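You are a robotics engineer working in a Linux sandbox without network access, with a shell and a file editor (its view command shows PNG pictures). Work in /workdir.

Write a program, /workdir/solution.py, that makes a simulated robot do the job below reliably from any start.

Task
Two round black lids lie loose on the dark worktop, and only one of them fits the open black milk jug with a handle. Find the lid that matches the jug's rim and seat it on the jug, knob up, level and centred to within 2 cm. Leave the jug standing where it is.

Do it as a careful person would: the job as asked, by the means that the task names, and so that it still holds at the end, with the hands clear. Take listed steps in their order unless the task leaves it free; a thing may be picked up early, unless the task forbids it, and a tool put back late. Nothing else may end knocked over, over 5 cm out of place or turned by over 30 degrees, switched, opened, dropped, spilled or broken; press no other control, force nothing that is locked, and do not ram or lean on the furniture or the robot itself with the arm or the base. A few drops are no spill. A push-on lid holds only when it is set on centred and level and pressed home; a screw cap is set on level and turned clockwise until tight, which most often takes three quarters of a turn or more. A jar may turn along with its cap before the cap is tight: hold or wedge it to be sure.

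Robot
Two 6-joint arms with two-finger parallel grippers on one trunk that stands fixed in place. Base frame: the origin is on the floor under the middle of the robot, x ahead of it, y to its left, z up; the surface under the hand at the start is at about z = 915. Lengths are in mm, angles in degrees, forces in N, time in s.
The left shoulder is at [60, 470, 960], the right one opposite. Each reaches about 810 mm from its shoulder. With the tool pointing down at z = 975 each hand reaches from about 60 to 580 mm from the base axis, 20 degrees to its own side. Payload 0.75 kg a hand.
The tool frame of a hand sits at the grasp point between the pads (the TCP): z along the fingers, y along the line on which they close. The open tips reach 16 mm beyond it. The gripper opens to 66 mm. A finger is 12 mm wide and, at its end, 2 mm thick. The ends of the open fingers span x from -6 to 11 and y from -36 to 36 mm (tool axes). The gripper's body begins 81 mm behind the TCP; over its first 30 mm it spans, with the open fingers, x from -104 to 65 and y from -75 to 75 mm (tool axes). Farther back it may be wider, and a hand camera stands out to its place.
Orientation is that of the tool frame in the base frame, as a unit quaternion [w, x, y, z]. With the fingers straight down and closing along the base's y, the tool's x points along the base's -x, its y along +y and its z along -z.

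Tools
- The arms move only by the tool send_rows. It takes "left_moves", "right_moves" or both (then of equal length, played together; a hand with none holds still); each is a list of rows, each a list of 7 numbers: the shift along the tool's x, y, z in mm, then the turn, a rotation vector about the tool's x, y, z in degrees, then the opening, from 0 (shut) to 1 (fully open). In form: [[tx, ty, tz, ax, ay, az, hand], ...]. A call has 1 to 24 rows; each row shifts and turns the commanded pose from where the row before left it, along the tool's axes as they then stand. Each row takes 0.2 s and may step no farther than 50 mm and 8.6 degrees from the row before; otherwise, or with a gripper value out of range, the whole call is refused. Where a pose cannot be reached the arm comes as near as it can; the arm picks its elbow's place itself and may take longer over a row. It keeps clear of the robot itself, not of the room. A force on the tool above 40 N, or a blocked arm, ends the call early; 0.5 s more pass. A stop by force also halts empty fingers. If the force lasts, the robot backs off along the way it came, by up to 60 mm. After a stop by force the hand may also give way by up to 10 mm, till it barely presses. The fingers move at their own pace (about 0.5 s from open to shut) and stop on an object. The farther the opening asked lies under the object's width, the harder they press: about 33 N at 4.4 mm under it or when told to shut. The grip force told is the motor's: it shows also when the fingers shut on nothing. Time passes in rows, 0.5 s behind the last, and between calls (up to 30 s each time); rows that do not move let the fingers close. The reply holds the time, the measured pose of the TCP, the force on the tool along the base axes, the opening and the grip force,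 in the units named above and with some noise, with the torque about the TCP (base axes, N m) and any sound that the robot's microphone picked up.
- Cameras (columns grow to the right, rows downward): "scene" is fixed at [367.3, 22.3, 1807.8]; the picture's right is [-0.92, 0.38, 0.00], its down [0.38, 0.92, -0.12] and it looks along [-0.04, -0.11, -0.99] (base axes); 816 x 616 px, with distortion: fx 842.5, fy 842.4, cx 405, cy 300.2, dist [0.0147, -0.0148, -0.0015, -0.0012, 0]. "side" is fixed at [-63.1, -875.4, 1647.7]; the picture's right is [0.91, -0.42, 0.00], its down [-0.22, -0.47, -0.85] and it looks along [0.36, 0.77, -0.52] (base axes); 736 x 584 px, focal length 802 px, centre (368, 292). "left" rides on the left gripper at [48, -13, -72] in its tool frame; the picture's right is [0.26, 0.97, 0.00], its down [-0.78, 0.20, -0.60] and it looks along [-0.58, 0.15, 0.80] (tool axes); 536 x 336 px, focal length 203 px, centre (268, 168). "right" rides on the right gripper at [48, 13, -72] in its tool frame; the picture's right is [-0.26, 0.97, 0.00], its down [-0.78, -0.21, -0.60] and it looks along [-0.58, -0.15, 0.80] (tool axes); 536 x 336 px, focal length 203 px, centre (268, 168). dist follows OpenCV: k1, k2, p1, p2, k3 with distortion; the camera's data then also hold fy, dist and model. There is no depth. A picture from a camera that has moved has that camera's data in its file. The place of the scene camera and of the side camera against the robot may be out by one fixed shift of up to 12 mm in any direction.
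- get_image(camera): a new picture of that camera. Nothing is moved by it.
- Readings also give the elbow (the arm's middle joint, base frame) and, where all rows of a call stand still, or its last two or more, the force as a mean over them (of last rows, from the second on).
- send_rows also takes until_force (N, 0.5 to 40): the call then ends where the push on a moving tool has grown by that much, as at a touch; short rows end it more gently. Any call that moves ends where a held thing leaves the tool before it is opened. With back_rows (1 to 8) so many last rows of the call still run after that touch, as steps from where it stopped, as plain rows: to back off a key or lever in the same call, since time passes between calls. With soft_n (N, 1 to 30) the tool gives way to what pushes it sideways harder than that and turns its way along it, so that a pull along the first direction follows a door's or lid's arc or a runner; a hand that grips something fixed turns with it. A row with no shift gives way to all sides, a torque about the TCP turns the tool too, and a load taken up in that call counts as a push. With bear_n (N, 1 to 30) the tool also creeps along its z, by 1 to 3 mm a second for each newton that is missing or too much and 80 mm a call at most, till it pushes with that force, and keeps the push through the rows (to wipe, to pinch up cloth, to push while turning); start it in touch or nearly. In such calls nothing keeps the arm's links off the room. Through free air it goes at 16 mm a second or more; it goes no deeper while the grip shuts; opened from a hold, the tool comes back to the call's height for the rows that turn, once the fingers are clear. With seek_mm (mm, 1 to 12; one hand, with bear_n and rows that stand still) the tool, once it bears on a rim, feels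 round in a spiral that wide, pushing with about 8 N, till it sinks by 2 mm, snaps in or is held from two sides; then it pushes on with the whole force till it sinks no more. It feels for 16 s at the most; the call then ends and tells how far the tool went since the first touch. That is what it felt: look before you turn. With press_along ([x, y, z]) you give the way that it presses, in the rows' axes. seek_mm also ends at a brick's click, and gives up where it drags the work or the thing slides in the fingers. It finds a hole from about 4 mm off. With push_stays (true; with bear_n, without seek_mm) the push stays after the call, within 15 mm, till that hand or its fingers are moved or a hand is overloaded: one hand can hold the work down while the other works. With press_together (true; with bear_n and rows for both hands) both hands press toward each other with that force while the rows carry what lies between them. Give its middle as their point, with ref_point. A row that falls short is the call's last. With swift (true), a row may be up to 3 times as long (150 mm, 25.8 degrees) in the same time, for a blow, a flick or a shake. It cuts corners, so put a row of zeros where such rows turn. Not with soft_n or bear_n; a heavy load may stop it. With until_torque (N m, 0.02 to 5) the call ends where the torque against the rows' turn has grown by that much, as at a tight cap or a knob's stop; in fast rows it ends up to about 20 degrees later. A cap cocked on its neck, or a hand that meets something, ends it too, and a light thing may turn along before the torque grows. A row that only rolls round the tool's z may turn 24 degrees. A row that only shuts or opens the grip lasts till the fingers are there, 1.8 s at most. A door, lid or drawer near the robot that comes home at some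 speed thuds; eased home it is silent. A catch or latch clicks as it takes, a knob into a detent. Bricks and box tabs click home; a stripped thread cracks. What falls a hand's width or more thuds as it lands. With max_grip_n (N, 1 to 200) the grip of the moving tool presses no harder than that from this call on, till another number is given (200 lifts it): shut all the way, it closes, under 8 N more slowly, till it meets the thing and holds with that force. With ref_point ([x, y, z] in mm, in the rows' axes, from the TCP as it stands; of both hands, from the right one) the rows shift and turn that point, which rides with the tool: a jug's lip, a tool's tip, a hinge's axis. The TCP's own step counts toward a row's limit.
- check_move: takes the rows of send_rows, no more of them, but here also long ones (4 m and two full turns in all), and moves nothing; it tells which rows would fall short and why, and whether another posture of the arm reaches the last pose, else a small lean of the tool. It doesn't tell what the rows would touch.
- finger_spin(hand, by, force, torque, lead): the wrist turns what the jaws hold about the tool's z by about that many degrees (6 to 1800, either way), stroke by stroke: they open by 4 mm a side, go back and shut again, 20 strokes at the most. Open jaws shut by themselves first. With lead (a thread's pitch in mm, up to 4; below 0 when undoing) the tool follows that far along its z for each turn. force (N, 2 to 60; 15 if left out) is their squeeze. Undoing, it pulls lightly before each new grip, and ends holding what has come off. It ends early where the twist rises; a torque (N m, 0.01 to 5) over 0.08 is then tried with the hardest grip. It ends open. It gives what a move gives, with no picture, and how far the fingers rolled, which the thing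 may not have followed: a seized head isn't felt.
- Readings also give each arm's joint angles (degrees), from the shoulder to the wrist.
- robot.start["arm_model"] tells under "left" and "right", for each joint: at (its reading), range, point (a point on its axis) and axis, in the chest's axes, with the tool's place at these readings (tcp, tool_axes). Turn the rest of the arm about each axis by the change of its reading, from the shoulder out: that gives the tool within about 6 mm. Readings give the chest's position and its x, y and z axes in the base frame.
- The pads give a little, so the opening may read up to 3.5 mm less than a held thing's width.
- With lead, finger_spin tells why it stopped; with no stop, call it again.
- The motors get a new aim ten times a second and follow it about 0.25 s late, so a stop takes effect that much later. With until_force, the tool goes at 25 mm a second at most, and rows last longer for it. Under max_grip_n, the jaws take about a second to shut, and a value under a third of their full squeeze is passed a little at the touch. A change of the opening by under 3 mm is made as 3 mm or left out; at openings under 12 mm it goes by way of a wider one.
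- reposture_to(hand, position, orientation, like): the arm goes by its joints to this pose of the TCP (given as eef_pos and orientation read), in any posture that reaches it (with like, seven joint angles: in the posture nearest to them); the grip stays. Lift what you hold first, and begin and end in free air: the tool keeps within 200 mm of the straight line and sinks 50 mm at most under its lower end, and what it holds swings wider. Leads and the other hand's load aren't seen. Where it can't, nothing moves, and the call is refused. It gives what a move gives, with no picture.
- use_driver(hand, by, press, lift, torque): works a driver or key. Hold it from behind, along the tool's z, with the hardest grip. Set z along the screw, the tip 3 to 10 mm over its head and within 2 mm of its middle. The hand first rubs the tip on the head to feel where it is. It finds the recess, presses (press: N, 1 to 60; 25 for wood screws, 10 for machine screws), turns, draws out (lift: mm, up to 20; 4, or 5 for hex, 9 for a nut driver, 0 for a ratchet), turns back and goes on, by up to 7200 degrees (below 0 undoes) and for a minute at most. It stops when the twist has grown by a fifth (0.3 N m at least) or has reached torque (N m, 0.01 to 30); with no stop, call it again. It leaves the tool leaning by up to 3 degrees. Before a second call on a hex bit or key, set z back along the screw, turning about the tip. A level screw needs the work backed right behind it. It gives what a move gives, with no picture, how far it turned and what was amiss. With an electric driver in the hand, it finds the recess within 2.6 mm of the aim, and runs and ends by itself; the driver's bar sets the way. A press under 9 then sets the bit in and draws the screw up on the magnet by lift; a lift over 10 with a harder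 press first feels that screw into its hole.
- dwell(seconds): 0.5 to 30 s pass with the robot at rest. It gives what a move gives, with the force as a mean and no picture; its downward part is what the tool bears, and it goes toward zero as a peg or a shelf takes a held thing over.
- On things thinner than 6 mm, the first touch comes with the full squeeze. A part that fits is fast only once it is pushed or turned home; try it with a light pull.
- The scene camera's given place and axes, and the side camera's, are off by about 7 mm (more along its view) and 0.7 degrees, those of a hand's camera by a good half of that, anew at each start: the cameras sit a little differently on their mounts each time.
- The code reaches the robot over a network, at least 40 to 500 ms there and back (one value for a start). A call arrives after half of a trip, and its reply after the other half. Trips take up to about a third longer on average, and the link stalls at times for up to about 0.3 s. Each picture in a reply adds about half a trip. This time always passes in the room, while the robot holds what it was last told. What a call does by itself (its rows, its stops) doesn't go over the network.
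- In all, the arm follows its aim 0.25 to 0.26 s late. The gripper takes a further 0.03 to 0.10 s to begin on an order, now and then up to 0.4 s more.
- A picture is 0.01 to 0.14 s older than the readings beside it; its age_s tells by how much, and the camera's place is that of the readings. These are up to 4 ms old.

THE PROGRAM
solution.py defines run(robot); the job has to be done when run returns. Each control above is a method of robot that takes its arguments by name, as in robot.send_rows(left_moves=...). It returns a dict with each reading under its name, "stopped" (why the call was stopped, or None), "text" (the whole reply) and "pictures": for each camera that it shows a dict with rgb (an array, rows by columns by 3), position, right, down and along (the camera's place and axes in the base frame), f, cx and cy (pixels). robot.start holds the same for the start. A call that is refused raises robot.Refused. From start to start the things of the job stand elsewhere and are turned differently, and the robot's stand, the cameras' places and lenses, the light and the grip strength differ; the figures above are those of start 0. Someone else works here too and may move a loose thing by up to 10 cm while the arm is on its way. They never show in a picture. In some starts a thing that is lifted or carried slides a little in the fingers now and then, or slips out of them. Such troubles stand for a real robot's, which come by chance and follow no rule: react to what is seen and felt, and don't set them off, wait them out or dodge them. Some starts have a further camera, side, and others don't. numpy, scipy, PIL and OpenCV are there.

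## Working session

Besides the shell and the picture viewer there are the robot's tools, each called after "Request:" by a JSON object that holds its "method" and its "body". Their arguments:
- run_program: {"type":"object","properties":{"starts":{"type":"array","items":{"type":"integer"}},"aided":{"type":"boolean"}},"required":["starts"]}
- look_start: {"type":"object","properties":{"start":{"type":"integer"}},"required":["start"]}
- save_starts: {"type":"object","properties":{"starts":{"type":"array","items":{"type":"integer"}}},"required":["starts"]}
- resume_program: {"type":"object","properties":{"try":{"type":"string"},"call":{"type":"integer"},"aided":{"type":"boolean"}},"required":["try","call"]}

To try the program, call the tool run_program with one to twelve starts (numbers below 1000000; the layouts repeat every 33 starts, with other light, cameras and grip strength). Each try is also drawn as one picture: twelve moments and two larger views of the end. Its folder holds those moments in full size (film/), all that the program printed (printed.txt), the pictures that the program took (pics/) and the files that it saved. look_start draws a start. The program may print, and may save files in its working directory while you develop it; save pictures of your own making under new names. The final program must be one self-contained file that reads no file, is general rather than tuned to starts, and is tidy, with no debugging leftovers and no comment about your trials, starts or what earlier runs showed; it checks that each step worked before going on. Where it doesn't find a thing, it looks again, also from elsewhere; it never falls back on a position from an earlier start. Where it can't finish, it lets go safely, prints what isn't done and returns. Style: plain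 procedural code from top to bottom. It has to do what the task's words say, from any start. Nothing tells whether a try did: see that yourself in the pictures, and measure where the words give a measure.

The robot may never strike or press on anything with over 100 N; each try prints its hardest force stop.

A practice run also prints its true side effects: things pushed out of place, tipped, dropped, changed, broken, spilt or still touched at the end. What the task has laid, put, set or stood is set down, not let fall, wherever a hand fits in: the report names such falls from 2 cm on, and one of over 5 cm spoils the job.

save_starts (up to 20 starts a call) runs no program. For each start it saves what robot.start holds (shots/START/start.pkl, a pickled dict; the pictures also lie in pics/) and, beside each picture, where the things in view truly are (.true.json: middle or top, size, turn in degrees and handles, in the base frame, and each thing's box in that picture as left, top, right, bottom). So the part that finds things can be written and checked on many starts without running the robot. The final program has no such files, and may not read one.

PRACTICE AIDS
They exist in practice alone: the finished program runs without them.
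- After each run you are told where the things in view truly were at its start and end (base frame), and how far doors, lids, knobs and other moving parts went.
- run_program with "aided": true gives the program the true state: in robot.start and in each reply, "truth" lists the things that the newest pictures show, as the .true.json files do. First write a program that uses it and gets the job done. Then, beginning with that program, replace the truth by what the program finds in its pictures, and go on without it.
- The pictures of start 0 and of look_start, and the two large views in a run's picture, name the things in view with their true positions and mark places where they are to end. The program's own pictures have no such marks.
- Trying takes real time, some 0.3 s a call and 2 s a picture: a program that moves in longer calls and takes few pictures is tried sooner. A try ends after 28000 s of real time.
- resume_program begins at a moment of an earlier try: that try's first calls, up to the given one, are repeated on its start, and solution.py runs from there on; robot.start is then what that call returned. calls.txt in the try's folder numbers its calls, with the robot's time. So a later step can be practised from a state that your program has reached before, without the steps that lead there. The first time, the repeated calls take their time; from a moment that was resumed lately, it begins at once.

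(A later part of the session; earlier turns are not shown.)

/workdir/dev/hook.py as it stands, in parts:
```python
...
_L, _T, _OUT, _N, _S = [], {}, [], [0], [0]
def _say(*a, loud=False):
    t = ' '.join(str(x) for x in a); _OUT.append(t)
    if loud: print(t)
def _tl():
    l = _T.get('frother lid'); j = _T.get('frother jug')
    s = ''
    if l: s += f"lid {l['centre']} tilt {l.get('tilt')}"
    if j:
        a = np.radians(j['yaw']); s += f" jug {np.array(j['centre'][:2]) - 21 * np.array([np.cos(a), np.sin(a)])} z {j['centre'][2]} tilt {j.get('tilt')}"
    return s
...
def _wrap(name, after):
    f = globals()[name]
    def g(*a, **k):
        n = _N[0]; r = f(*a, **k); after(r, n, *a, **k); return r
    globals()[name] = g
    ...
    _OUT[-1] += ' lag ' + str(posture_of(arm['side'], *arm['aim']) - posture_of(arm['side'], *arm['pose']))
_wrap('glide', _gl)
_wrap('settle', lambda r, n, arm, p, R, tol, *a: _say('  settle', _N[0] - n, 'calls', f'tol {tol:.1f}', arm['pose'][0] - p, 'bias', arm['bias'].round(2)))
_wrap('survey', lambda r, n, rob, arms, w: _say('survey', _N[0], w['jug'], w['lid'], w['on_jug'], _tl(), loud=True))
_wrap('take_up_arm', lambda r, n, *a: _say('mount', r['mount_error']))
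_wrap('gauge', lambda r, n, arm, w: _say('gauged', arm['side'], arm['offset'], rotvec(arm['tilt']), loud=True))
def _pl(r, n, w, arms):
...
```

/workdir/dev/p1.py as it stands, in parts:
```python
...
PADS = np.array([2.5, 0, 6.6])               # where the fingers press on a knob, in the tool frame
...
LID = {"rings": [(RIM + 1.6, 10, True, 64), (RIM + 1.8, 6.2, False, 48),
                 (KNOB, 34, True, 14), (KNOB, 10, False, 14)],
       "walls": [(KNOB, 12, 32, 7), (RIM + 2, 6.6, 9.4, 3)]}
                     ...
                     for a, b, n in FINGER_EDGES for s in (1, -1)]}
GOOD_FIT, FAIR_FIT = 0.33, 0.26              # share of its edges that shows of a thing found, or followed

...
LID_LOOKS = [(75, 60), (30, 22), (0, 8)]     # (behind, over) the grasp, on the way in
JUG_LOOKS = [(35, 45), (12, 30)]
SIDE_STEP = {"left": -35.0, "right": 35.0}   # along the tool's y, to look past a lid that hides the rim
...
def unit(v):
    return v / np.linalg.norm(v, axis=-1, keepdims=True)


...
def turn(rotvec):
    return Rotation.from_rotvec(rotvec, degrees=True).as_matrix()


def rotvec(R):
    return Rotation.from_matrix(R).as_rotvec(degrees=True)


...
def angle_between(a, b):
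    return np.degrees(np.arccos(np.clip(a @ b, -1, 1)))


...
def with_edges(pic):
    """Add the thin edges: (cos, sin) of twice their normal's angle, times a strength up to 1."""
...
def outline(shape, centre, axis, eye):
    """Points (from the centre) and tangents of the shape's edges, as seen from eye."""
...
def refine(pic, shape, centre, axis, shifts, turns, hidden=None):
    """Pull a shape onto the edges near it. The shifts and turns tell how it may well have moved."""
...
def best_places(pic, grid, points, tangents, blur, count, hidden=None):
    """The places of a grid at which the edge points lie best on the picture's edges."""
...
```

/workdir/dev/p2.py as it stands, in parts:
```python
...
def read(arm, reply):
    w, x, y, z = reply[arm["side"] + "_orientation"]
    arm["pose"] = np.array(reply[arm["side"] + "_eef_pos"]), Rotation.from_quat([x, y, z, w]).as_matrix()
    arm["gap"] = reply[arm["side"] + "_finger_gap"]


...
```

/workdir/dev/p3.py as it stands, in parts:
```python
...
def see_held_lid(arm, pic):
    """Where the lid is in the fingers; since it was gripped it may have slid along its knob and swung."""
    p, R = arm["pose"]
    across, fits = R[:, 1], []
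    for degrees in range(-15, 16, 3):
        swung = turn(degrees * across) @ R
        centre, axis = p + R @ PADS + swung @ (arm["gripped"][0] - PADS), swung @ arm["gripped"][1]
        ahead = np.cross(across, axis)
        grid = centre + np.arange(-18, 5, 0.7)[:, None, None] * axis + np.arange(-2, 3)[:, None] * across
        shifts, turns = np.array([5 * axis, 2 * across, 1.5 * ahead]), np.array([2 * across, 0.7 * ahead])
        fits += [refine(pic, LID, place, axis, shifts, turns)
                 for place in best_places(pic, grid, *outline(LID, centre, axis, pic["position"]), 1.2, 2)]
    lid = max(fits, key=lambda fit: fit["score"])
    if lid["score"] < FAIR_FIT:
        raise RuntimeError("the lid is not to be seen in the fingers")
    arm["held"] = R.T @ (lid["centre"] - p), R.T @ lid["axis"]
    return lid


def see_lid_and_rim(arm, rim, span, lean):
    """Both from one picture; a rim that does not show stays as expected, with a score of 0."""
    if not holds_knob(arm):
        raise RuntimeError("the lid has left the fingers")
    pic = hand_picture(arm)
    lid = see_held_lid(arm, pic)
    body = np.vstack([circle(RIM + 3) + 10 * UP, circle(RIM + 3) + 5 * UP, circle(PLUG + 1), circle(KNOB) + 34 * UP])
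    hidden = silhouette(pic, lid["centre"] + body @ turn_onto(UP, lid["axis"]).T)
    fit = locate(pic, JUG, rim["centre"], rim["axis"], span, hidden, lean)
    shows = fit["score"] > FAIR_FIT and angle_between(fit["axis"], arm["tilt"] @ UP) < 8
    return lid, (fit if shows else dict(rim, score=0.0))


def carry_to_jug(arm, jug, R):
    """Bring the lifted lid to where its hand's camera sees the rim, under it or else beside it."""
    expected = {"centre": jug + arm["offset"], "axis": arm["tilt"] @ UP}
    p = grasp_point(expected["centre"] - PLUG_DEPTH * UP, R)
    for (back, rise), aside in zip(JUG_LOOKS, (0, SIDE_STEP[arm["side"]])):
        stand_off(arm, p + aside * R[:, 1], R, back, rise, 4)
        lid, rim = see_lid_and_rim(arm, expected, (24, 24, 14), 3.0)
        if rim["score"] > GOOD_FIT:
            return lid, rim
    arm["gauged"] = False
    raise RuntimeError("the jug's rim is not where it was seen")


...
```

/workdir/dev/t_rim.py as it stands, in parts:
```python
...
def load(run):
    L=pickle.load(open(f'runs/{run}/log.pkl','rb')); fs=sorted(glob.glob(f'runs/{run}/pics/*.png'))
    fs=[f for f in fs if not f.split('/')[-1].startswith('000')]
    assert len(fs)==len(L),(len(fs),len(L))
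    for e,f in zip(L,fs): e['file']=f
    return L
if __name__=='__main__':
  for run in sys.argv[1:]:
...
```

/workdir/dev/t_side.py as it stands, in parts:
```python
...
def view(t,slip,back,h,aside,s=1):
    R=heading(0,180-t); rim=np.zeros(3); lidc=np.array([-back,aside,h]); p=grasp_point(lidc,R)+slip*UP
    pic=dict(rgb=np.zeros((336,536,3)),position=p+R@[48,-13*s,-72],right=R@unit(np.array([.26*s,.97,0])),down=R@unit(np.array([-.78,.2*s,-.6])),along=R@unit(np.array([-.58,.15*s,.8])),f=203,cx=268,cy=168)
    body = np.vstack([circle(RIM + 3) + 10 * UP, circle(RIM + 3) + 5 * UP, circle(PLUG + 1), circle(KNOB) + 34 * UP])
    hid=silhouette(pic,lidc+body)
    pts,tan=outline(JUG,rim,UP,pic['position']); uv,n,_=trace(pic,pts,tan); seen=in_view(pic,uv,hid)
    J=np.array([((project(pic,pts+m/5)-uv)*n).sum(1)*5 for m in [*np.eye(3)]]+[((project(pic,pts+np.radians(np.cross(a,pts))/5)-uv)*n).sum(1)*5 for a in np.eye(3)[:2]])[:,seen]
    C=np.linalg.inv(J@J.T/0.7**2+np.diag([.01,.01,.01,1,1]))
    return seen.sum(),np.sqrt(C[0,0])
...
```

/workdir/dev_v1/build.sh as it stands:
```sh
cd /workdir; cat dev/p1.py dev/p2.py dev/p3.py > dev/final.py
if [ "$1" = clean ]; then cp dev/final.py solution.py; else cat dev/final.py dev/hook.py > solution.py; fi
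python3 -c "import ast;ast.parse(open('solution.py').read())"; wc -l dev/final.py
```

Request:
{"method": "run_program", "body": {"starts": [28,18,20,21,22,23], "aided": true}}

```text
start 28: the program ran to its end; ended at 94 s after 49 calls; force stops 0; side effects: none; picture: runs/017_start28/film.png
truly, at the start (base frame, mm): frother lid middle [511.0, -128.0, 932.0], turned -78.0 degrees; frother jug middle [475.0, 121.0, 970.0], turned -37.0 degrees; frother whisk middle [458.0, 134.0, 929.0], turned to 0.0 degrees (shut 0.0, open 360.0); fridge door middle [370.0, -977.0, 1223.0], turned to -0.0 degrees (shut 0.0, open 105.0); used mug middle [573.0, 341.0, 961.0], turned 40.0 degrees
truly, at the end (base frame, mm): frother lid middle [460.0, 134.0, 1036.0], turned -48.0 degrees; frother jug middle [475.0, 121.0, 970.0], turned -37.0 degrees; blender lid middle [510.0, -310.0, 934.0], turned 0.0 degrees
truly, parts that move: frother whisk turns from 0 (shut) to 360 (open) degrees: 0 at the start, 0 to 0 on the way, -0 at the end; fridge door turns from 0 (shut) to 105 (open) degrees: -0 at the start, -0 to -0 on the way, -0 at the end; dishwasher wash button slides from 0 (shut) to 2 (open) mm: -0 at the start, -0 to -0 on the way, -0 at the end; frother button slides from 0 (shut) to 2 (open) mm: -0 at the start, -0 to -0 on the way, -0 at the end; capsule lid turns from 0 (shut) to 100 (open) degrees: -0 at the start, -0 to -0 on the way, -0 at the end; short coffee button slides from 0 (shut) to 2 (open) mm: -0 at the start, -0 to -0 on the way, -0 at the end; long coffee button slides from 0 (shut) to 2 (open) mm: -0 at the start, -0 to -0 on the way, -0 at the end
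survey 5 [ 468.9  144.2 1025. ] [ 519.6 -117.4  915. ] False lid [511.0, -128.0, 932.0] tilt 0 jug [458.2 133.6] z 970.0 tilt 0
gauged left [-14.5 -13.9   8. ] [-1.6 -1.6  0. ]
plan left t 55 cost 1.0  az -52 el 31 -> az -23 el 94
lined up 13 calls h 11.7 miss [ 0.5 -0.8] tilt 1.6 0.37 0.49 slid 1
depth 43 5.6 tilt 0.2 (1036.0, 0)
depth 45 5.4 tilt 0.4 (1036.0, 0)
survey 49 [ 468.9  144.2 1025. ] [ 470.6  144.2 1019. ] True lid [460.0, 134.0, 1036.0] tilt 0 jug [458.2 133.6] z 970.0 tilt 0
The lid is seated on the jug.
time 93.8 calls 49 pics 11 stops 0

start 18: the program ran to its end; ended at 140 s after 80 calls; force stops 1, the hardest at 40 N; side effects: none; picture: runs/017_start18/film.png
truly, at the start (base frame, mm): frother lid middle [485.0, -200.0, 932.0], turned -116.0 degrees; frother jug middle [507.0, 104.0, 970.0], turned -144.0 degrees; frother whisk middle [524.0, 116.0, 929.0], turned to 0.0 degrees (shut 0.0, open 360.0); dishwasher rinse button middle [448.0, 310.0, 830.0], slid to -0.0 (shut 0.0, open 2.0); used mug middle [623.0, 291.0, 961.0], turned 40.0 degrees; blender lid middle [560.0, -360.0, 934.0], turned 0.0 degrees
truly, at the end (base frame, mm): frother lid middle [524.0, 116.0, 1036.0], turned -83.0 degrees; frother jug middle [507.0, 104.0, 970.0], turned -144.0 degrees
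truly, parts that move: frother whisk turns from 0 (shut) to 360 (open) degrees: 0 at the start, 0 to 0 on the way, 0 at the end; dishwasher rinse button slides from 0 (shut) to 2 (open) mm: -0 at the start, -0 to -0 on the way, -0 at the end; capsule lid turns from 0 (shut) to 100 (open) degrees: -0 at the start, -0 to -0 on the way, -0 at the end; frother button slides from 0 (shut) to 2 (open) mm: -0 at the start, -0 to -0 on the way, -0 at the end; short coffee button slides from 0 (shut) to 2 (open) mm: -0 at the start, -0 to -0 on the way, -0 at the end; long coffee button slides from 0 (shut) to 2 (open) mm: -0 at the start, -0 to -0 on the way, -0 at the end; pot cupboard right door turns from 0 (shut) to 88 (open) degrees: 0 at the start, 0 to 0 on the way, 0 at the end
survey 3 [ 514.4  110.  1025. ] [ 472.6 -208.6  915. ] False lid [485.0, -200.0, 932.0] tilt 0 jug [524.  116.3] z 970.0 tilt 0
gauged right [15.8  2.1 -3.4] [1.4 1.2 0. ]
plan right t 61 cost 3.6  az 25 el 113 -> az 53 el 20
lined up 45 calls h 5.7 miss [-0.4  0.1] tilt 2.2 0.40 0.48 slid -7
depth 74 5.1 tilt 0.4 (1036.0, 0)
depth 76 5.2 tilt 0.2 (1036.0, 0)
survey 80 [ 514.4  110.  1025. ] [ 514.7  111.  1019. ] True lid [524.0, 116.0, 1036.0] tilt 0 jug [524.  116.3] z 970.0 tilt 0
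The lid is seated on the jug.
time 139.0 calls 80 pics 12 stops 1

start 20: the program ran to its end; ended at 75 s after 42 calls; force stops 2, the hardest at 40 N; side effects: none; picture: runs/017_start20/film.png
truly, at the start (base frame, mm): frother lid middle [457.0, -104.0, 932.0], turned 18.0 degrees; frother jug middle [631.0, 9.0, 970.0], turned 19.0 degrees; used mug middle [573.0, 291.0, 961.0], turned 40.0 degrees; dishwasher rinse button middle [398.0, 310.0, 830.0], slid to -0.0 (shut 0.0, open 2.0); blender lid middle [510.0, -360.0, 934.0], turned 0.0 degrees; frother whisk middle [611.0, 2.0, 929.0], turned to 0.0 degrees (shut 0.0, open 360.0); capsule lid middle [678.0, -200.0, 1147.0], turned to -0.0 degrees (shut 0.0, open 100.0); dishwasher wash button middle [398.0, 360.0, 830.0], slid to -0.0 (shut 0.0, open 2.0)
truly, at the end (base frame, mm): frother lid middle [609.0, 3.0, 1036.0], turned 42.0 degrees; frother jug middle [630.0, 9.0, 970.0], turned 19.0 degrees; dishwasher wash button middle [398.0, 360.0, 830.0], slid to -0.0 (shut 0.0, open 2.0); blender lid middle [510.0, -360.0, 934.0], turned 0.0 degrees; dishwasher rinse button middle [398.0, 310.0, 830.0], slid to -0.0 (shut 0.0, open 2.0)
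truly, parts that move: dishwasher rinse button slides from 0 (shut) to 2 (open) mm: -0 at the start, -0 to -0 on the way, -0 at the end; frother whisk turns from 0 (shut) to 360 (open) degrees: 0 at the start, 0 to 0 on the way, -0 at the end; capsule lid turns from 0 (shut) to 100 (open) degrees: -0 at the start, -0 to -0 on the way, -0 at the end; dishwasher wash button slides from 0 (shut) to 2 (open) mm: -0 at the start, -0 to -0 on the way, -0 at the end; frother button slides from 0 (shut) to 2 (open) mm: -0 at the start, -0 to -0 on the way, -0 at the end; short coffee button slides from 0 (shut) to 2 (open) mm: -0 at the start, -0 to -0 on the way, -0 at the end; long coffee button slides from 0 (shut) to 2 (open) mm: -0 at the start, -0 to -0 on the way, -0 at the end; pot cupboard left door turns from 0 (shut) to 88 (open) degrees: 0 at the start, 0 to 0 on the way, 0 at the end
survey 3 [ 617.6   -8.4 1025. ] [ 466.5 -112.4  915. ] False lid [457.0, -104.0, 932.0] tilt 0 jug [611.1   2.2] z 970.0 tilt 0
gauged left [-3.9 18.3  1.3] [-2.3  0.3  0. ]
plan left t 55 cost 0.6  az -64 el 57 -> az -42 el 30
lined up 3 calls h 11.7 miss [-0.5 -0.5] tilt 1.2 0.34 0.57 slid -0
depth 34 2.5 tilt 1.2 (1037.0, 2)
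depth 36 5.4 tilt 0.2 (1036.0, 0)
survey 42 [ 617.6   -8.4 1025. ] [ 616.2   -7.7 1019. ] True lid [609.0, 3.0, 1036.0] tilt 0 jug [610.1   2.2] z 970.0 tilt 0
The lid is seated on the jug.
time 75.0 calls 42 pics 10 stops 2

start 21: the program ran to its end; ended at 86 s after 52 calls; force stops 0; side effects: none; picture: runs/017_start21/film.png
truly, at the start (base frame, mm): frother lid middle [496.0, -45.0, 932.0], turned 95.0 degrees; frother jug middle [432.0, 112.0, 970.0], turned 137.0 degrees; frother whisk middle [447.0, 98.0, 929.0], turned to 0.0 degrees (shut 0.0, open 360.0); used mug middle [473.0, 291.0, 961.0], turned 40.0 degrees; capsule lid middle [578.0, -200.0, 1147.0], turned to -0.0 degrees (shut 0.0, open 100.0); dishwasher rinse button middle [298.0, 310.0, 830.0], slid to -0.0 (shut 0.0, open 2.0); blender lid middle [410.0, -360.0, 934.0], turned 0.0 degrees; dishwasher wash button middle [298.0, 360.0, 830.0], slid to -0.0 (shut 0.0, open 2.0); short coffee button middle [680.0, -174.0, 1142.0], slid to -0.0 (shut 0.0, open 2.0); capsule coffee machine middle [658.0, -200.0, 1027.0], turned -90.0 degrees; frother button middle [623.0, 55.0, 935.0], slid to -0.0 (shut 0.0, open 2.0); long coffee button middle [680.0, -226.0, 1142.0], slid to -0.0 (shut 0.0, open 2.0)
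truly, at the end (base frame, mm): frother lid middle [448.0, 97.0, 1036.0], turned 84.0 degrees; frother jug middle [432.0, 112.0, 970.0], turned 137.0 degrees; blender lid middle [410.0, -360.0, 934.0], turned 0.0 degrees; used mug middle [473.0, 291.0, 961.0], turned 40.0 degrees; used plate middle [520.0, 500.0, 927.0], turned 40.0 degrees
truly, parts that move: frother whisk turns from 0 (shut) to 360 (open) degrees: 0 at the start, 0 to 0 on the way, -0 at the end; capsule lid turns from 0 (shut) to 100 (open) degrees: -0 at the start, -0 to -0 on the way, -0 at the end; dishwasher rinse button slides from 0 (shut) to 2 (open) mm: -0 at the start, -0 to -0 on the way, -0 at the end; dishwasher wash button slides from 0 (shut) to 2 (open) mm: -0 at the start, -0 to -0 on the way, -0 at the end; short coffee button slides from 0 (shut) to 2 (open) mm: -0 at the start, -0 to -0 on the way, -0 at the end; frother button slides from 0 (shut) to 2 (open) mm: -0 at the start, -0 to -0 on the way, -0 at the end; long coffee button slides from 0 (shut) to 2 (open) mm: -0 at the start, -0 to -0 on the way, -0 at the end
survey 3 [ 453.3   88.3 1025. ] [503.5 -55.  915. ] False lid [496.0, -45.0, 932.0] tilt 0 jug [447.4  97.7] z 970.0 tilt 0
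gauged left [-3.2 15.5  2.5] [-1.5  1.4  0. ]
plan left t 61 cost 14.0  az -11 el 48 -> az -21 el 92
lined up 15 calls h 9.6 miss [-0.  -0.1] tilt 1.9 0.39 0.59 slid -1
depth 46 4.4 tilt 0.9 (1036.0, 0)
depth 48 4.9 tilt 1.8 (1036.0, 0)
survey 52 [ 453.3   88.3 1025. ] [ 455.    86.6 1019. ] True lid [448.0, 97.0, 1036.0] tilt 0 jug [447.4  97.7] z 970.0 tilt 0
The lid is seated on the jug.
time 85.8 calls 52 pics 11 stops 0

start 22: the program ran to its end; ended at 179 s after 85 calls; force stops 1, the hardest at 40 N; side effects: none; picture: runs/017_start22/film.png
truly, at the start (base frame, mm): frother lid middle [320.0, -84.0, 932.0], turned -2.0 degrees; frother jug middle [541.0, 72.0, 970.0], turned 62.0 degrees; capsule lid middle [578.0, -200.0, 1147.0], turned to -0.0 degrees (shut 0.0, open 100.0); used mug middle [473.0, 291.0, 961.0], turned 40.0 degrees; blender lid middle [410.0, -360.0, 934.0], turned 0.0 degrees; dishwasher rinse button middle [298.0, 310.0, 830.0], slid to -0.0 (shut 0.0, open 2.0); frother button middle [623.0, 55.0, 935.0], slid to -0.0 (shut 0.0, open 2.0); short coffee button middle [680.0, -174.0, 1142.0], slid to -0.0 (shut 0.0, open 2.0); capsule coffee machine middle [658.0, -200.0, 1027.0], turned -90.0 degrees; dishwasher wash button middle [298.0, 360.0, 830.0], slid to -0.0 (shut 0.0, open 2.0); long coffee button middle [680.0, -226.0, 1142.0], slid to -0.0 (shut 0.0, open 2.0)
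truly, at the end (base frame, mm): frother lid middle [532.0, 52.0, 1036.0], turned 58.0 degrees; frother jug middle [541.0, 72.0, 970.0], turned 62.0 degrees; blender lid middle [410.0, -360.0, 934.0], turned 0.0 degrees; dishwasher wash button middle [298.0, 360.0, 830.0], slid to -0.0 (shut 0.0, open 2.0); dishwasher rinse button middle [298.0, 310.0, 830.0], slid to -0.0 (shut 0.0, open 2.0); used mug middle [473.0, 291.0, 961.0], turned 40.0 degrees
truly, parts that move: capsule lid turns from 0 (shut) to 100 (open) degrees: -0 at the start, -0 to -0 on the way, -0 at the end; dishwasher rinse button slides from 0 (shut) to 2 (open) mm: -0 at the start, -0 to -0 on the way, -0 at the end; frother button slides from 0 (shut) to 2 (open) mm: -0 at the start, -0 to -0 on the way, -0 at the end; short coffee button slides from 0 (shut) to 2 (open) mm: -0 at the start, -0 to -0 on the way, -0 at the end; dishwasher wash button slides from 0 (shut) to 2 (open) mm: -0 at the start, -0 to -0 on the way, -0 at the end; long coffee button slides from 0 (shut) to 2 (open) mm: -0 at the start, -0 to -0 on the way, -0 at the end; pot cupboard left door turns from 0 (shut) to 88 (open) degrees: 0 at the start, 0 to 0 on the way, 0 at the end
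survey 3 [ 522.9   46.6 1025. ] [316.4 -96.  915. ] False lid [320.0, -84.0, 932.0] tilt 0 jug [531.1  53.5] z 970.0 tilt 0
gauged right [15.2  1.1 -6. ] [1.2 3.4 0. ]
gauged left [ 3.5 -2.2 -4.2] [ 3.6 -3.2  0. ]
plan left t 55 cost 12.4  az -54 el 77 -> az 15 el 28
Looking again, as the jug's rim is not where it was seen.
survey 46 [ 522.8   46.6 1025. ] [318.9 -94.8 915. ] False lid [323.0, -83.0, 932.0] tilt 0 jug [531.1  53.5] z 970.0 tilt 0
gauged left [ 3.1 -1.8 -4.8] [ 3.4 -3.4  0. ]
plan left t 55 cost 12.3  az -46 el 76 -> az 15 el 29
lined up 7 calls h 11.7 miss [-0.3 -0.1] tilt 0.6 0.32 0.32 slid 1
depth 79 2.7 tilt 1.7 (1037.0, 1)
depth 81 4.2 tilt 1.2 (1036.0, 0)
survey 85 [ 522.8   46.6 1025. ] [ 525.    45.9 1019. ] True lid [532.0, 52.0, 1036.0] tilt 0 jug [531.1  53.5] z 970.0 tilt 0
The lid is seated on the jug.
time 178.8 calls 85 pics 18 stops 1

start 23: the program ran to its end; ended at 282 s after 178 calls; force stops 0; side effects: none; picture: runs/017_start23/film.png
truly, at the start (base frame, mm): frother lid middle [463.0, -99.0, 932.0], turned 58.0 degrees; frother jug middle [635.0, -21.0, 970.0], turned 92.0 degrees; blender lid middle [510.0, -360.0, 934.0], turned 0.0 degrees; capsule lid middle [678.0, -200.0, 1147.0], turned to -0.0 degrees (shut 0.0, open 100.0); used mug middle [573.0, 291.0, 961.0], turned 40.0 degrees; frother whisk middle [636.0, -42.0, 929.0], turned to 0.0 degrees (shut 0.0, open 360.0); dishwasher wash button middle [398.0, 360.0, 830.0], slid to -0.0 (shut 0.0, open 2.0)
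truly, at the end (base frame, mm): frother lid middle [634.0, -41.0, 1036.0], turned 35.0 degrees; frother jug middle [635.0, -21.0, 970.0], turned 92.0 degrees; dishwasher wash button middle [398.0, 360.0, 830.0], slid to -0.0 (shut 0.0, open 2.0); blender lid middle [510.0, -360.0, 934.0], turned 0.0 degrees
truly, parts that move: capsule lid turns from 0 (shut) to 100 (open) degrees: -0 at the start, -0 to -0 on the way, -0 at the end; frother whisk turns from 0 (shut) to 360 (open) degrees: 0 at the start, 0 to 0 on the way, 0 at the end; dishwasher wash button slides from 0 (shut) to 2 (open) mm: -0 at the start, -0 to -0 on the way, -0 at the end; short coffee button slides from 0 (shut) to 2 (open) mm: -0 at the start, -0 to -0 on the way, -0 at the end; long coffee button slides from 0 (shut) to 2 (open) mm: -0 at the start, -0 to -0 on the way, -0 at the end; frother button slides from 0 (shut) to 2 (open) mm: -0 at the start, -0 to -0 on the way, -0 at the end; pot cupboard left door turns from 0 (shut) to 88 (open) degrees: 0 at the start, 0 to 0 on the way, 0 at the end
survey 3 [ 628.9  -41.3 1025. ] [452.9 -97.9 915. ] False lid [463.0, -99.0, 932.0] tilt 0 jug [635.7 -42. ] z 970.0 tilt 0
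gauged right [ 6.7  2.6 -1.1] [-4.5 -2.8  0. ]
plan right t 61 cost 5.7  az 33 el 102 -> az 10 el 27
lined up 63 calls h 9.0 miss [-1.6 -1.5] tilt 8.1 0.35 0.46 slid -3
depth 92 3.7 tilt 1.3 (1037.0, 2)
depth 94 1.3 tilt 7.5 (1036.0, 0)
lined up 16 calls h 13.7 miss [-1.7 -0.9] tilt 0.6 0.33 0.51 slid 1
depth 113 -1.2 tilt 3.1 (1041.0, 1)
lined up 28 calls h 11.7 miss [1.1 0.2] tilt 0.2 0.42 0.48 slid -3
depth 143 4.9 tilt 1.9 (1041.0, 2)
depth 145 1.9 tilt 2.3 (1036.0, 0)
lined up 24 calls h 10.8 miss [0.7 0.7] tilt 0.4 0.37 0.48 slid 0
depth 172 1.4 tilt 0.4 (1038.0, 3)
depth 174 4.7 tilt 2.0 (1036.0, 0)
survey 178 [ 628.9  -41.3 1025. ] [ 627.9  -40.4 1019. ] True lid [634.0, -41.0, 1036.0] tilt 0 jug [635.7 -42. ] z 970.0 tilt 0
The lid is seated on the jug.
time 281.0 calls 178 pics 26 stops 0
```

```bash
cd /workdir; for s in 22 23; do grep -v '^      #' runs/017_start$s/log.txt | awk '/^picked/{p=1} p' | grep -E 'JUG|held|depth|picked' | sed -e 's/ jug \[.*//' -e 's/^ *//' | tr -s ' ' | cut -c1-120 | head -$([ $s = 22 ] && echo 16 || echo 24); echo; done
```

```text
picked 24 gap 20.3 held [23.1 -0. 20.5]
held [22.7 -0.6 20.1] slid 0.6 swung 0.6
fit 27 JUG [ 529.7 47.2 1015.1] d [ 3.4 2.7 -5.7] ax [-3.4 -3.4] 0.16 lid [495.0, 39.0, 1066.0] tilt 1
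held [22.8 -0.6 19.9] slid 0.6 swung 0.3
fit 29 JUG [ 530.4 47.4 1017.2] d [ 4.1 2.9 -3.6] ax [-3.4 -3.7] 0.13 lid [510.0, 38.0, 1051.0] tilt 1
fit 49 JUG [ 530.5 49.3 1020.6] d [ 7.7 2.7 -4.4] ax [-3.4 -3.4] 0.53 lid [323.0, -83.0, 932.0] tilt 0
picked 63 gap 20.5 held [21.7 -0. 19.2]
held [21.1 -0.3 18.5] slid 0.9 swung 0.3
fit 70 JUG [ 532.3 50. 1036.1] d [ 6.3 5.2 15.9] ax [-3.8 -2.7] 0.45 lid [493.0, 43.0, 1072.0] tilt 0
held [21.4 -0.4 18. ] slid 0.9 swung 0.1
fit 77 JUG [ 531.5 48.9 1033. ] d [ 0.4 -0.3 -0.1] ax [-4.2 -2.8] 0.32 lid [530.0, 55.0, 1053.0] tilt 0
held [21.1 -0. 18.3] slid 1.0 swung 1.0
depth 79 2.7 tilt 1.7 (1037.0, 1)
held [21.7 -0.8 18.5] slid 0.3 swung 1.0
depth 81 4.2 tilt 1.2 (1036.0, 0)

picked 20 gap 20.5 held [23.1 -0. 17.4]
held [23.3 0.1 17.3] slid -0.0 swung 2.1
fit 27 JUG [ 639.9 -49.1 1024. ] d [ 4.4 -10.4 0.2] ax [-1.7 6. ] 0.49 lid [601.0, -45.0, 1077.0] tilt 1
held [27. -0.4 16.1] slid -2.7 swung 10.7
fit 39 JUG [ 639. -48.5 1024.1] d [-0.2 -1.7 0.8] ax [-0.6 6.4] 0.47 lid [634.0, -41.0, 1052.0] tilt 3
held [23.3 -0.2 17.3] slid -0.0 swung 2.1
fit 51 JUG [ 639.2 -49.5 1023.9] d [ 0.2 -0.4 -0. ] ax [-1. 6.8] 0.45 lid [635.0, -42.0, 1056.0] tilt 10
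held [23.3 -0. 17.3] slid -0.1 swung 2.3
fit 70 JUG [ 638.8 -48.1 1023.9] d [-0.4 1.2 0. ] ax [-0.6 6.4] 0.50 lid [634.0, -43.0, 1051.0] tilt 2
held [26.8 0.2 16.6] slid -2.8 swung 10.7
fit 72 JUG [ 639.3 -48.4 1024.1] d [0.5 0.1 0.1] ax [-0.5 6.4] 0.48 lid [635.0, -42.0, 1055.0] tilt 2
held [23.3 -0.1 17.1] slid 0.1 swung 2.2
fit 84 JUG [ 639.4 -49.6 1024.3] d [ 0. -1. 0.2] ax [-1.2 6.8] 0.42 lid [634.0, -41.0, 1056.0] tilt 10
held [26.9 -0. 16.8] slid -3.0 swung 10.7
fit 90 JUG [ 639.2 -48.5 1023.9] d [-0.2 0.9 -0.2] ax [-0.6 6.5] 0.46 lid [636.0, -43.0, 1054.0] tilt 2
held [23.1 -0. 17.7] slid -0.1 swung 2.3
depth 92 3.7 tilt 1.3 (1037.0, 2)
held [24.3 0.2 15.4] slid -0.0 swung 8.7
depth 94 1.3 tilt 7.5 (1036.0, 0)
picked 95 gap 20.5 held [24.3 0. 15.4]
held [21.1 -0.6 17.7] slid 2.2 swung 7.1
fit 109 JUG [ 638.9 -49.1 1024.2] d [-0.5 1.5 0.3] ax [-1. 6.6] 0.45 lid [634.0, -44.0, 1054.0] tilt 7
held [22. -0. 17.6] slid 1.4 swung 6.3
fit 111 JUG [ 639.1 -48.6 1023.8] d [ 0.3 0.5 -0.6] ax [-0.7 6.4] 0.51 lid [632.0, -44.0, 1056.0] tilt 1
```

```bash
cd /workdir; python3 dev/show.py 1 017_start22:27,29,70 017_start23:39,51,94
```

```text
(no output)
```

View /tmp/a.png

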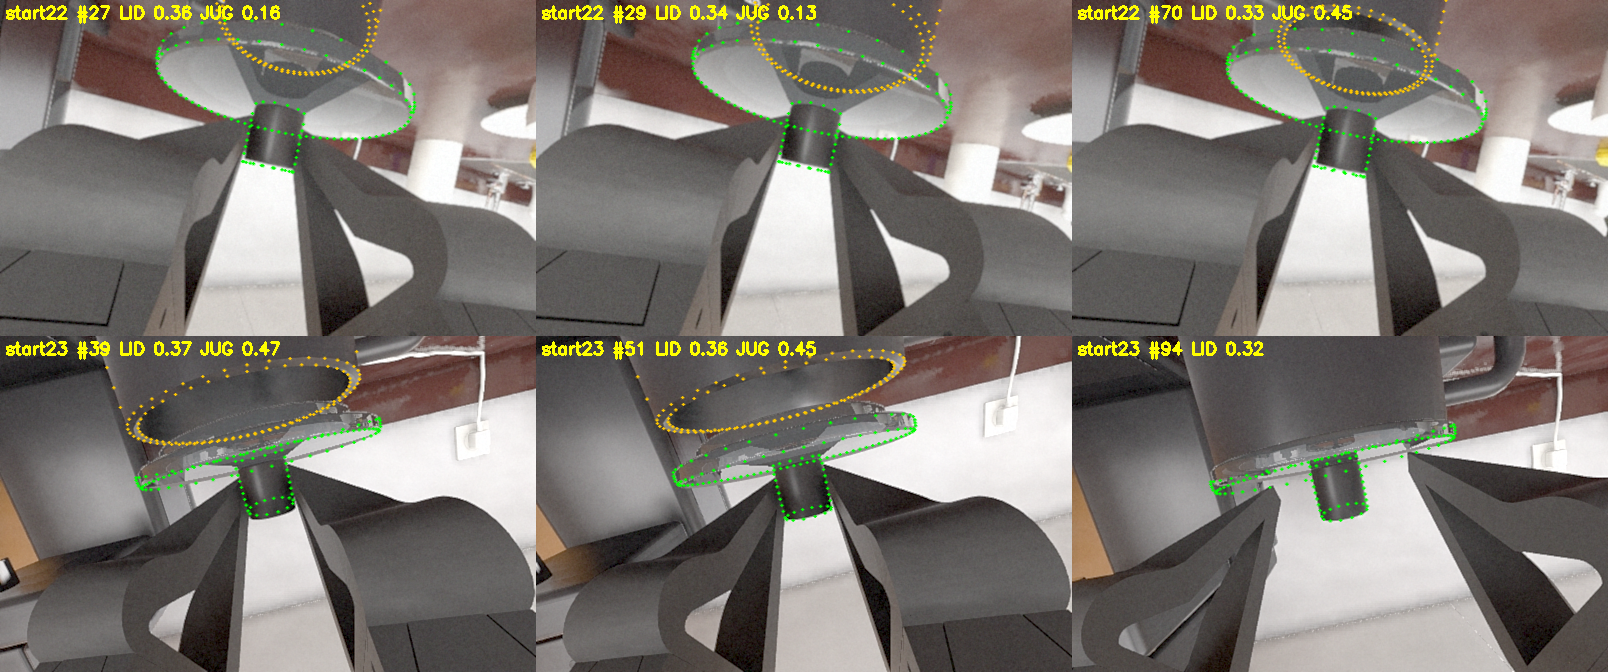

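```bash
cd /workdir; cat > dev/t_swing.py <<'E'
import sys; sys.path.insert(0,'dev')
from t_rim import *
import re
from multiprocessing import Pool
def fits_of(arm,pic):
    p, R = arm["pose"]
    across, fits = R[:, 1], []
    for degrees in range(-15, 16, 3):
        swung = turn(degrees * across) @ R
        centre, axis = p + R @ PADS + swung @ (arm["gripped"][0] - PADS), swung @ arm["gripped"][1]
        ahead = np.cross(across, axis)
        grid = centre + np.arange(-18, 5, 0.7)[:, None, None] * axis + np.arange(-2, 3)[:, None] * across
        shifts, turns = np.array([5 * axis, 2 * across, 1.5 * ahead]), np.array([2 * across, 0.7 * ahead])
        fits += [refine(pic, LID, place, axis, shifts, turns) for place in best_places(pic, grid, *outline(LID, centre, axis, pic["position"]), 1.2, 2)]
    return fits
def one(run):
    L=load(run); X=pickle.load(open(f'runs/{run}/rows.pkl','rb')); txt=open(f'runs/{run}/log.txt').read(); out=[]
    picks=[int(x) for x in re.findall(r'^picked (\d+)',txt,re.M)]; held=[int(x) for x in re.findall(r'fit (\d+) LID \[[^]]*\] ax',txt)]
    def pose(n,side):
        o=[o for m,k,o in X if m<=n][-1]; a={'side':side}; read(a,o); return a['pose']
    gr=None
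    for e in L:
        if e['n'] not in held:
            if e['fits'] and e['fits'][-1][0]=='LID': last=e; gr=None
            continue
        if gr is None:
            n=[m for m in picks if m>last['n']][0]; p,R=pose(n-1,e['cam']); lid=last['fits'][-1][1]
            gr=R.T @ (lid["centre"] - p) * (1, 0, 1), unit(R.T @ lid["axis"] * (1, 0, 1))
        pic=with_edges(dict(e['pic'],rgb=np.array(Image.open(e['file']).convert('RGB'))))
        arm={'pose':pose(e['n'],e['cam']),'gripped':gr}; F=fits_of(arm,pic); R=arm['pose'][1]
        sw=lambda f: angle_between(f['axis'],R@gr[1])
        s=[]
        for pen in (0,0.005,0.01):
            f=max(F,key=lambda f:f['score']-pen*sw(f)); s.append(f"{sw(f):.0f}/{f['score']:.2f}")
        alt=max([f['score'] for f in F if sw(f)>6]+[0])
        out.append((e['n'],s,alt,e['truth'].get('frother lid',{}).get('tilt')))
    return run,out
if __name__=='__main__':
  with Pool(2) as P:
    for run,out in P.imap(one,sys.argv[1:]):
        print(run,' '.join(f"{n}:{s[0] if len(set(s))==1 else '>'.join(s)}({alt:.2f})" for n,s,alt,t in out).replace('0.','.'))
E
python3 dev/t_swing.py 017_start23 017_start18 017_start21 017_start22 017_start20 017_start28
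cat > dev/t_side2.py <<'E'
exec(open('dev/t_side.py').read().split('for t in (55,61)')[0])
for look in ((35,45,0),(12,30,-35),(20,40,-35),(25,45,-35),(30,45,-40),(30,55,-40),(20,55,-45)):
    print(look,' | '.join(' '.join('%2d'%view(55,slip,look[0],look[1]-6-slip+dz,look[2])[0] for dz in (-16,-8,0,8,16)) for slip in (0,6,12)))
E
python3 dev/t_side2.py
```

```text
017_start23 27:2/.38(.38) 39:11/.37>2/.36>2/.36(.37) 51:2/.36(.34) 70:2/.37(.36) 72:11/.36>2/.34>0/.33(.36) 84:2/.37(.35) 90:11/.35>0/.34>0/.34(.35) 92:2/.39(.36) 94:9/.32>2/.31>2/.31(.32) 109:1/.34(.27) 111:3/.36(.26) 113:4/.45(.27) 128:8/.39>8/.39>2/.36(.39) 141:8/.41>8/.41>1/.37(.41) 143:8/.39>8/.39>2/.36(.39) 145:4/.42(.40) 167:4/.36(.27) 170:4/.36(.33) 172:4/.41(.28) 174:6/.47(.33)
017_start18 27:11/.38>3/.37>3/.37(.38) 44:3/.38(.35) 63:3/.37>0/.37>0/.37(.32) 72:1/.40(.27) 74:2/.39(.29) 76:2/.42(.34)
017_start21 29:3/.39(.33) 42:3/.44(.30) 44:3/.39(.33) 46:1/.37(.24) 48:1/.40(.25)
017_start22 27:1/.36(.18) 29:0/.34(.15) 70:0/.33(.17) 77:0/.32(.17) 79:1/.33(.15) 81:1/.34(.20)
017_start20 29:1/.35(.20) 32:1/.34(.18) 34:1/.34(.16) 36:1/.27(.19)
017_start28 28:0/.35(.17) 34:0/.35(.20) 41:1/.37>1/.37>0/.36(.19) 43:1/.31(.16) 45:1/.37(.19)
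(35, 45, 0) 37 52 43 36 36 |  5 20 22 19 16 |  1  2  1  2  5
(12, 30, -35) 48 54 61 50 44 | 41 45 49 39 30 | 47 41 40 31 23
(20, 40, -35) 50 57 62 50 43 | 38 45 46 35 27 | 34 34 37 25 18
(25, 45, -35) 51 58 62 48 45 | 36 44 45 32 26 | 27 30 32 22 17
(30, 45, -40) 49 56 66 59 51 | 35 42 48 40 32 | 29 30 36 28 21
(30, 55, -40) 60 68 54 49 51 | 43 51 36 30 29 | 31 38 24 20 17
(20, 55, -45) 66 57 52 51 63 | 53 43 35 31 29 | 44 33 25 21 18
```

```bash
cd /workdir; python3 - <<'E'
p=open('dev/p1.py').read()
p=p.replace("JUG_LOOKS = [(35, 45), (12, 30)]","JUG_LOOKS = [(35, 45), (20, 42)]")
p=p.replace("GOOD_FIT, FAIR_FIT = 0.33, 0.26 ","GOOD_FIT, FAIR_FIT = 0.33, 0.23 ")
open('dev/p1.py','w').write(p)
p=open('dev/p3.py').read()
p=p.replace('''    lid = max(fits, key=lambda fit: fit["score"])
''','''    lid = max(fits, key=lambda fit: fit["score"] - 0.01 * angle_between(fit["axis"], R @ arm["gripped"][1]))
''')
p=p.replace('''shows = fit["score"] > FAIR_FIT and''','''shows = fit["score"] > GOOD_FIT and''')
p=p.replace('''(24, 24, 14), 3.0)
        if rim["score"] > GOOD_FIT:''','''(24, 24, 18), 3.0)
        if rim["score"]:''')
open('dev/p3.py','w').write(p)
p=open('dev/hook.py').read()
p=p.replace('''w['on_jug'], _tl(), loud=True))''','''w['on_jug'], _tl()))''').replace('''rotvec(arm['tilt']), loud=True))''','''rotvec(arm['tilt'])))''')
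p=p.replace('''_wrap('glide', _gl)''','''_wrap('glide', _gl)
def _pk2(r, n, arm):
    d = arm['pose'][0] - arm['aim'][0]
    if np.linalg.norm(d) > 12: _say('PARK OFFSET', _N[0], d, loud=True)
_wrap('park', _pk2)''')
open('dev/hook.py','w').write(p)
E
sh dev/build.sh
```

```text
796 dev/final.py
```

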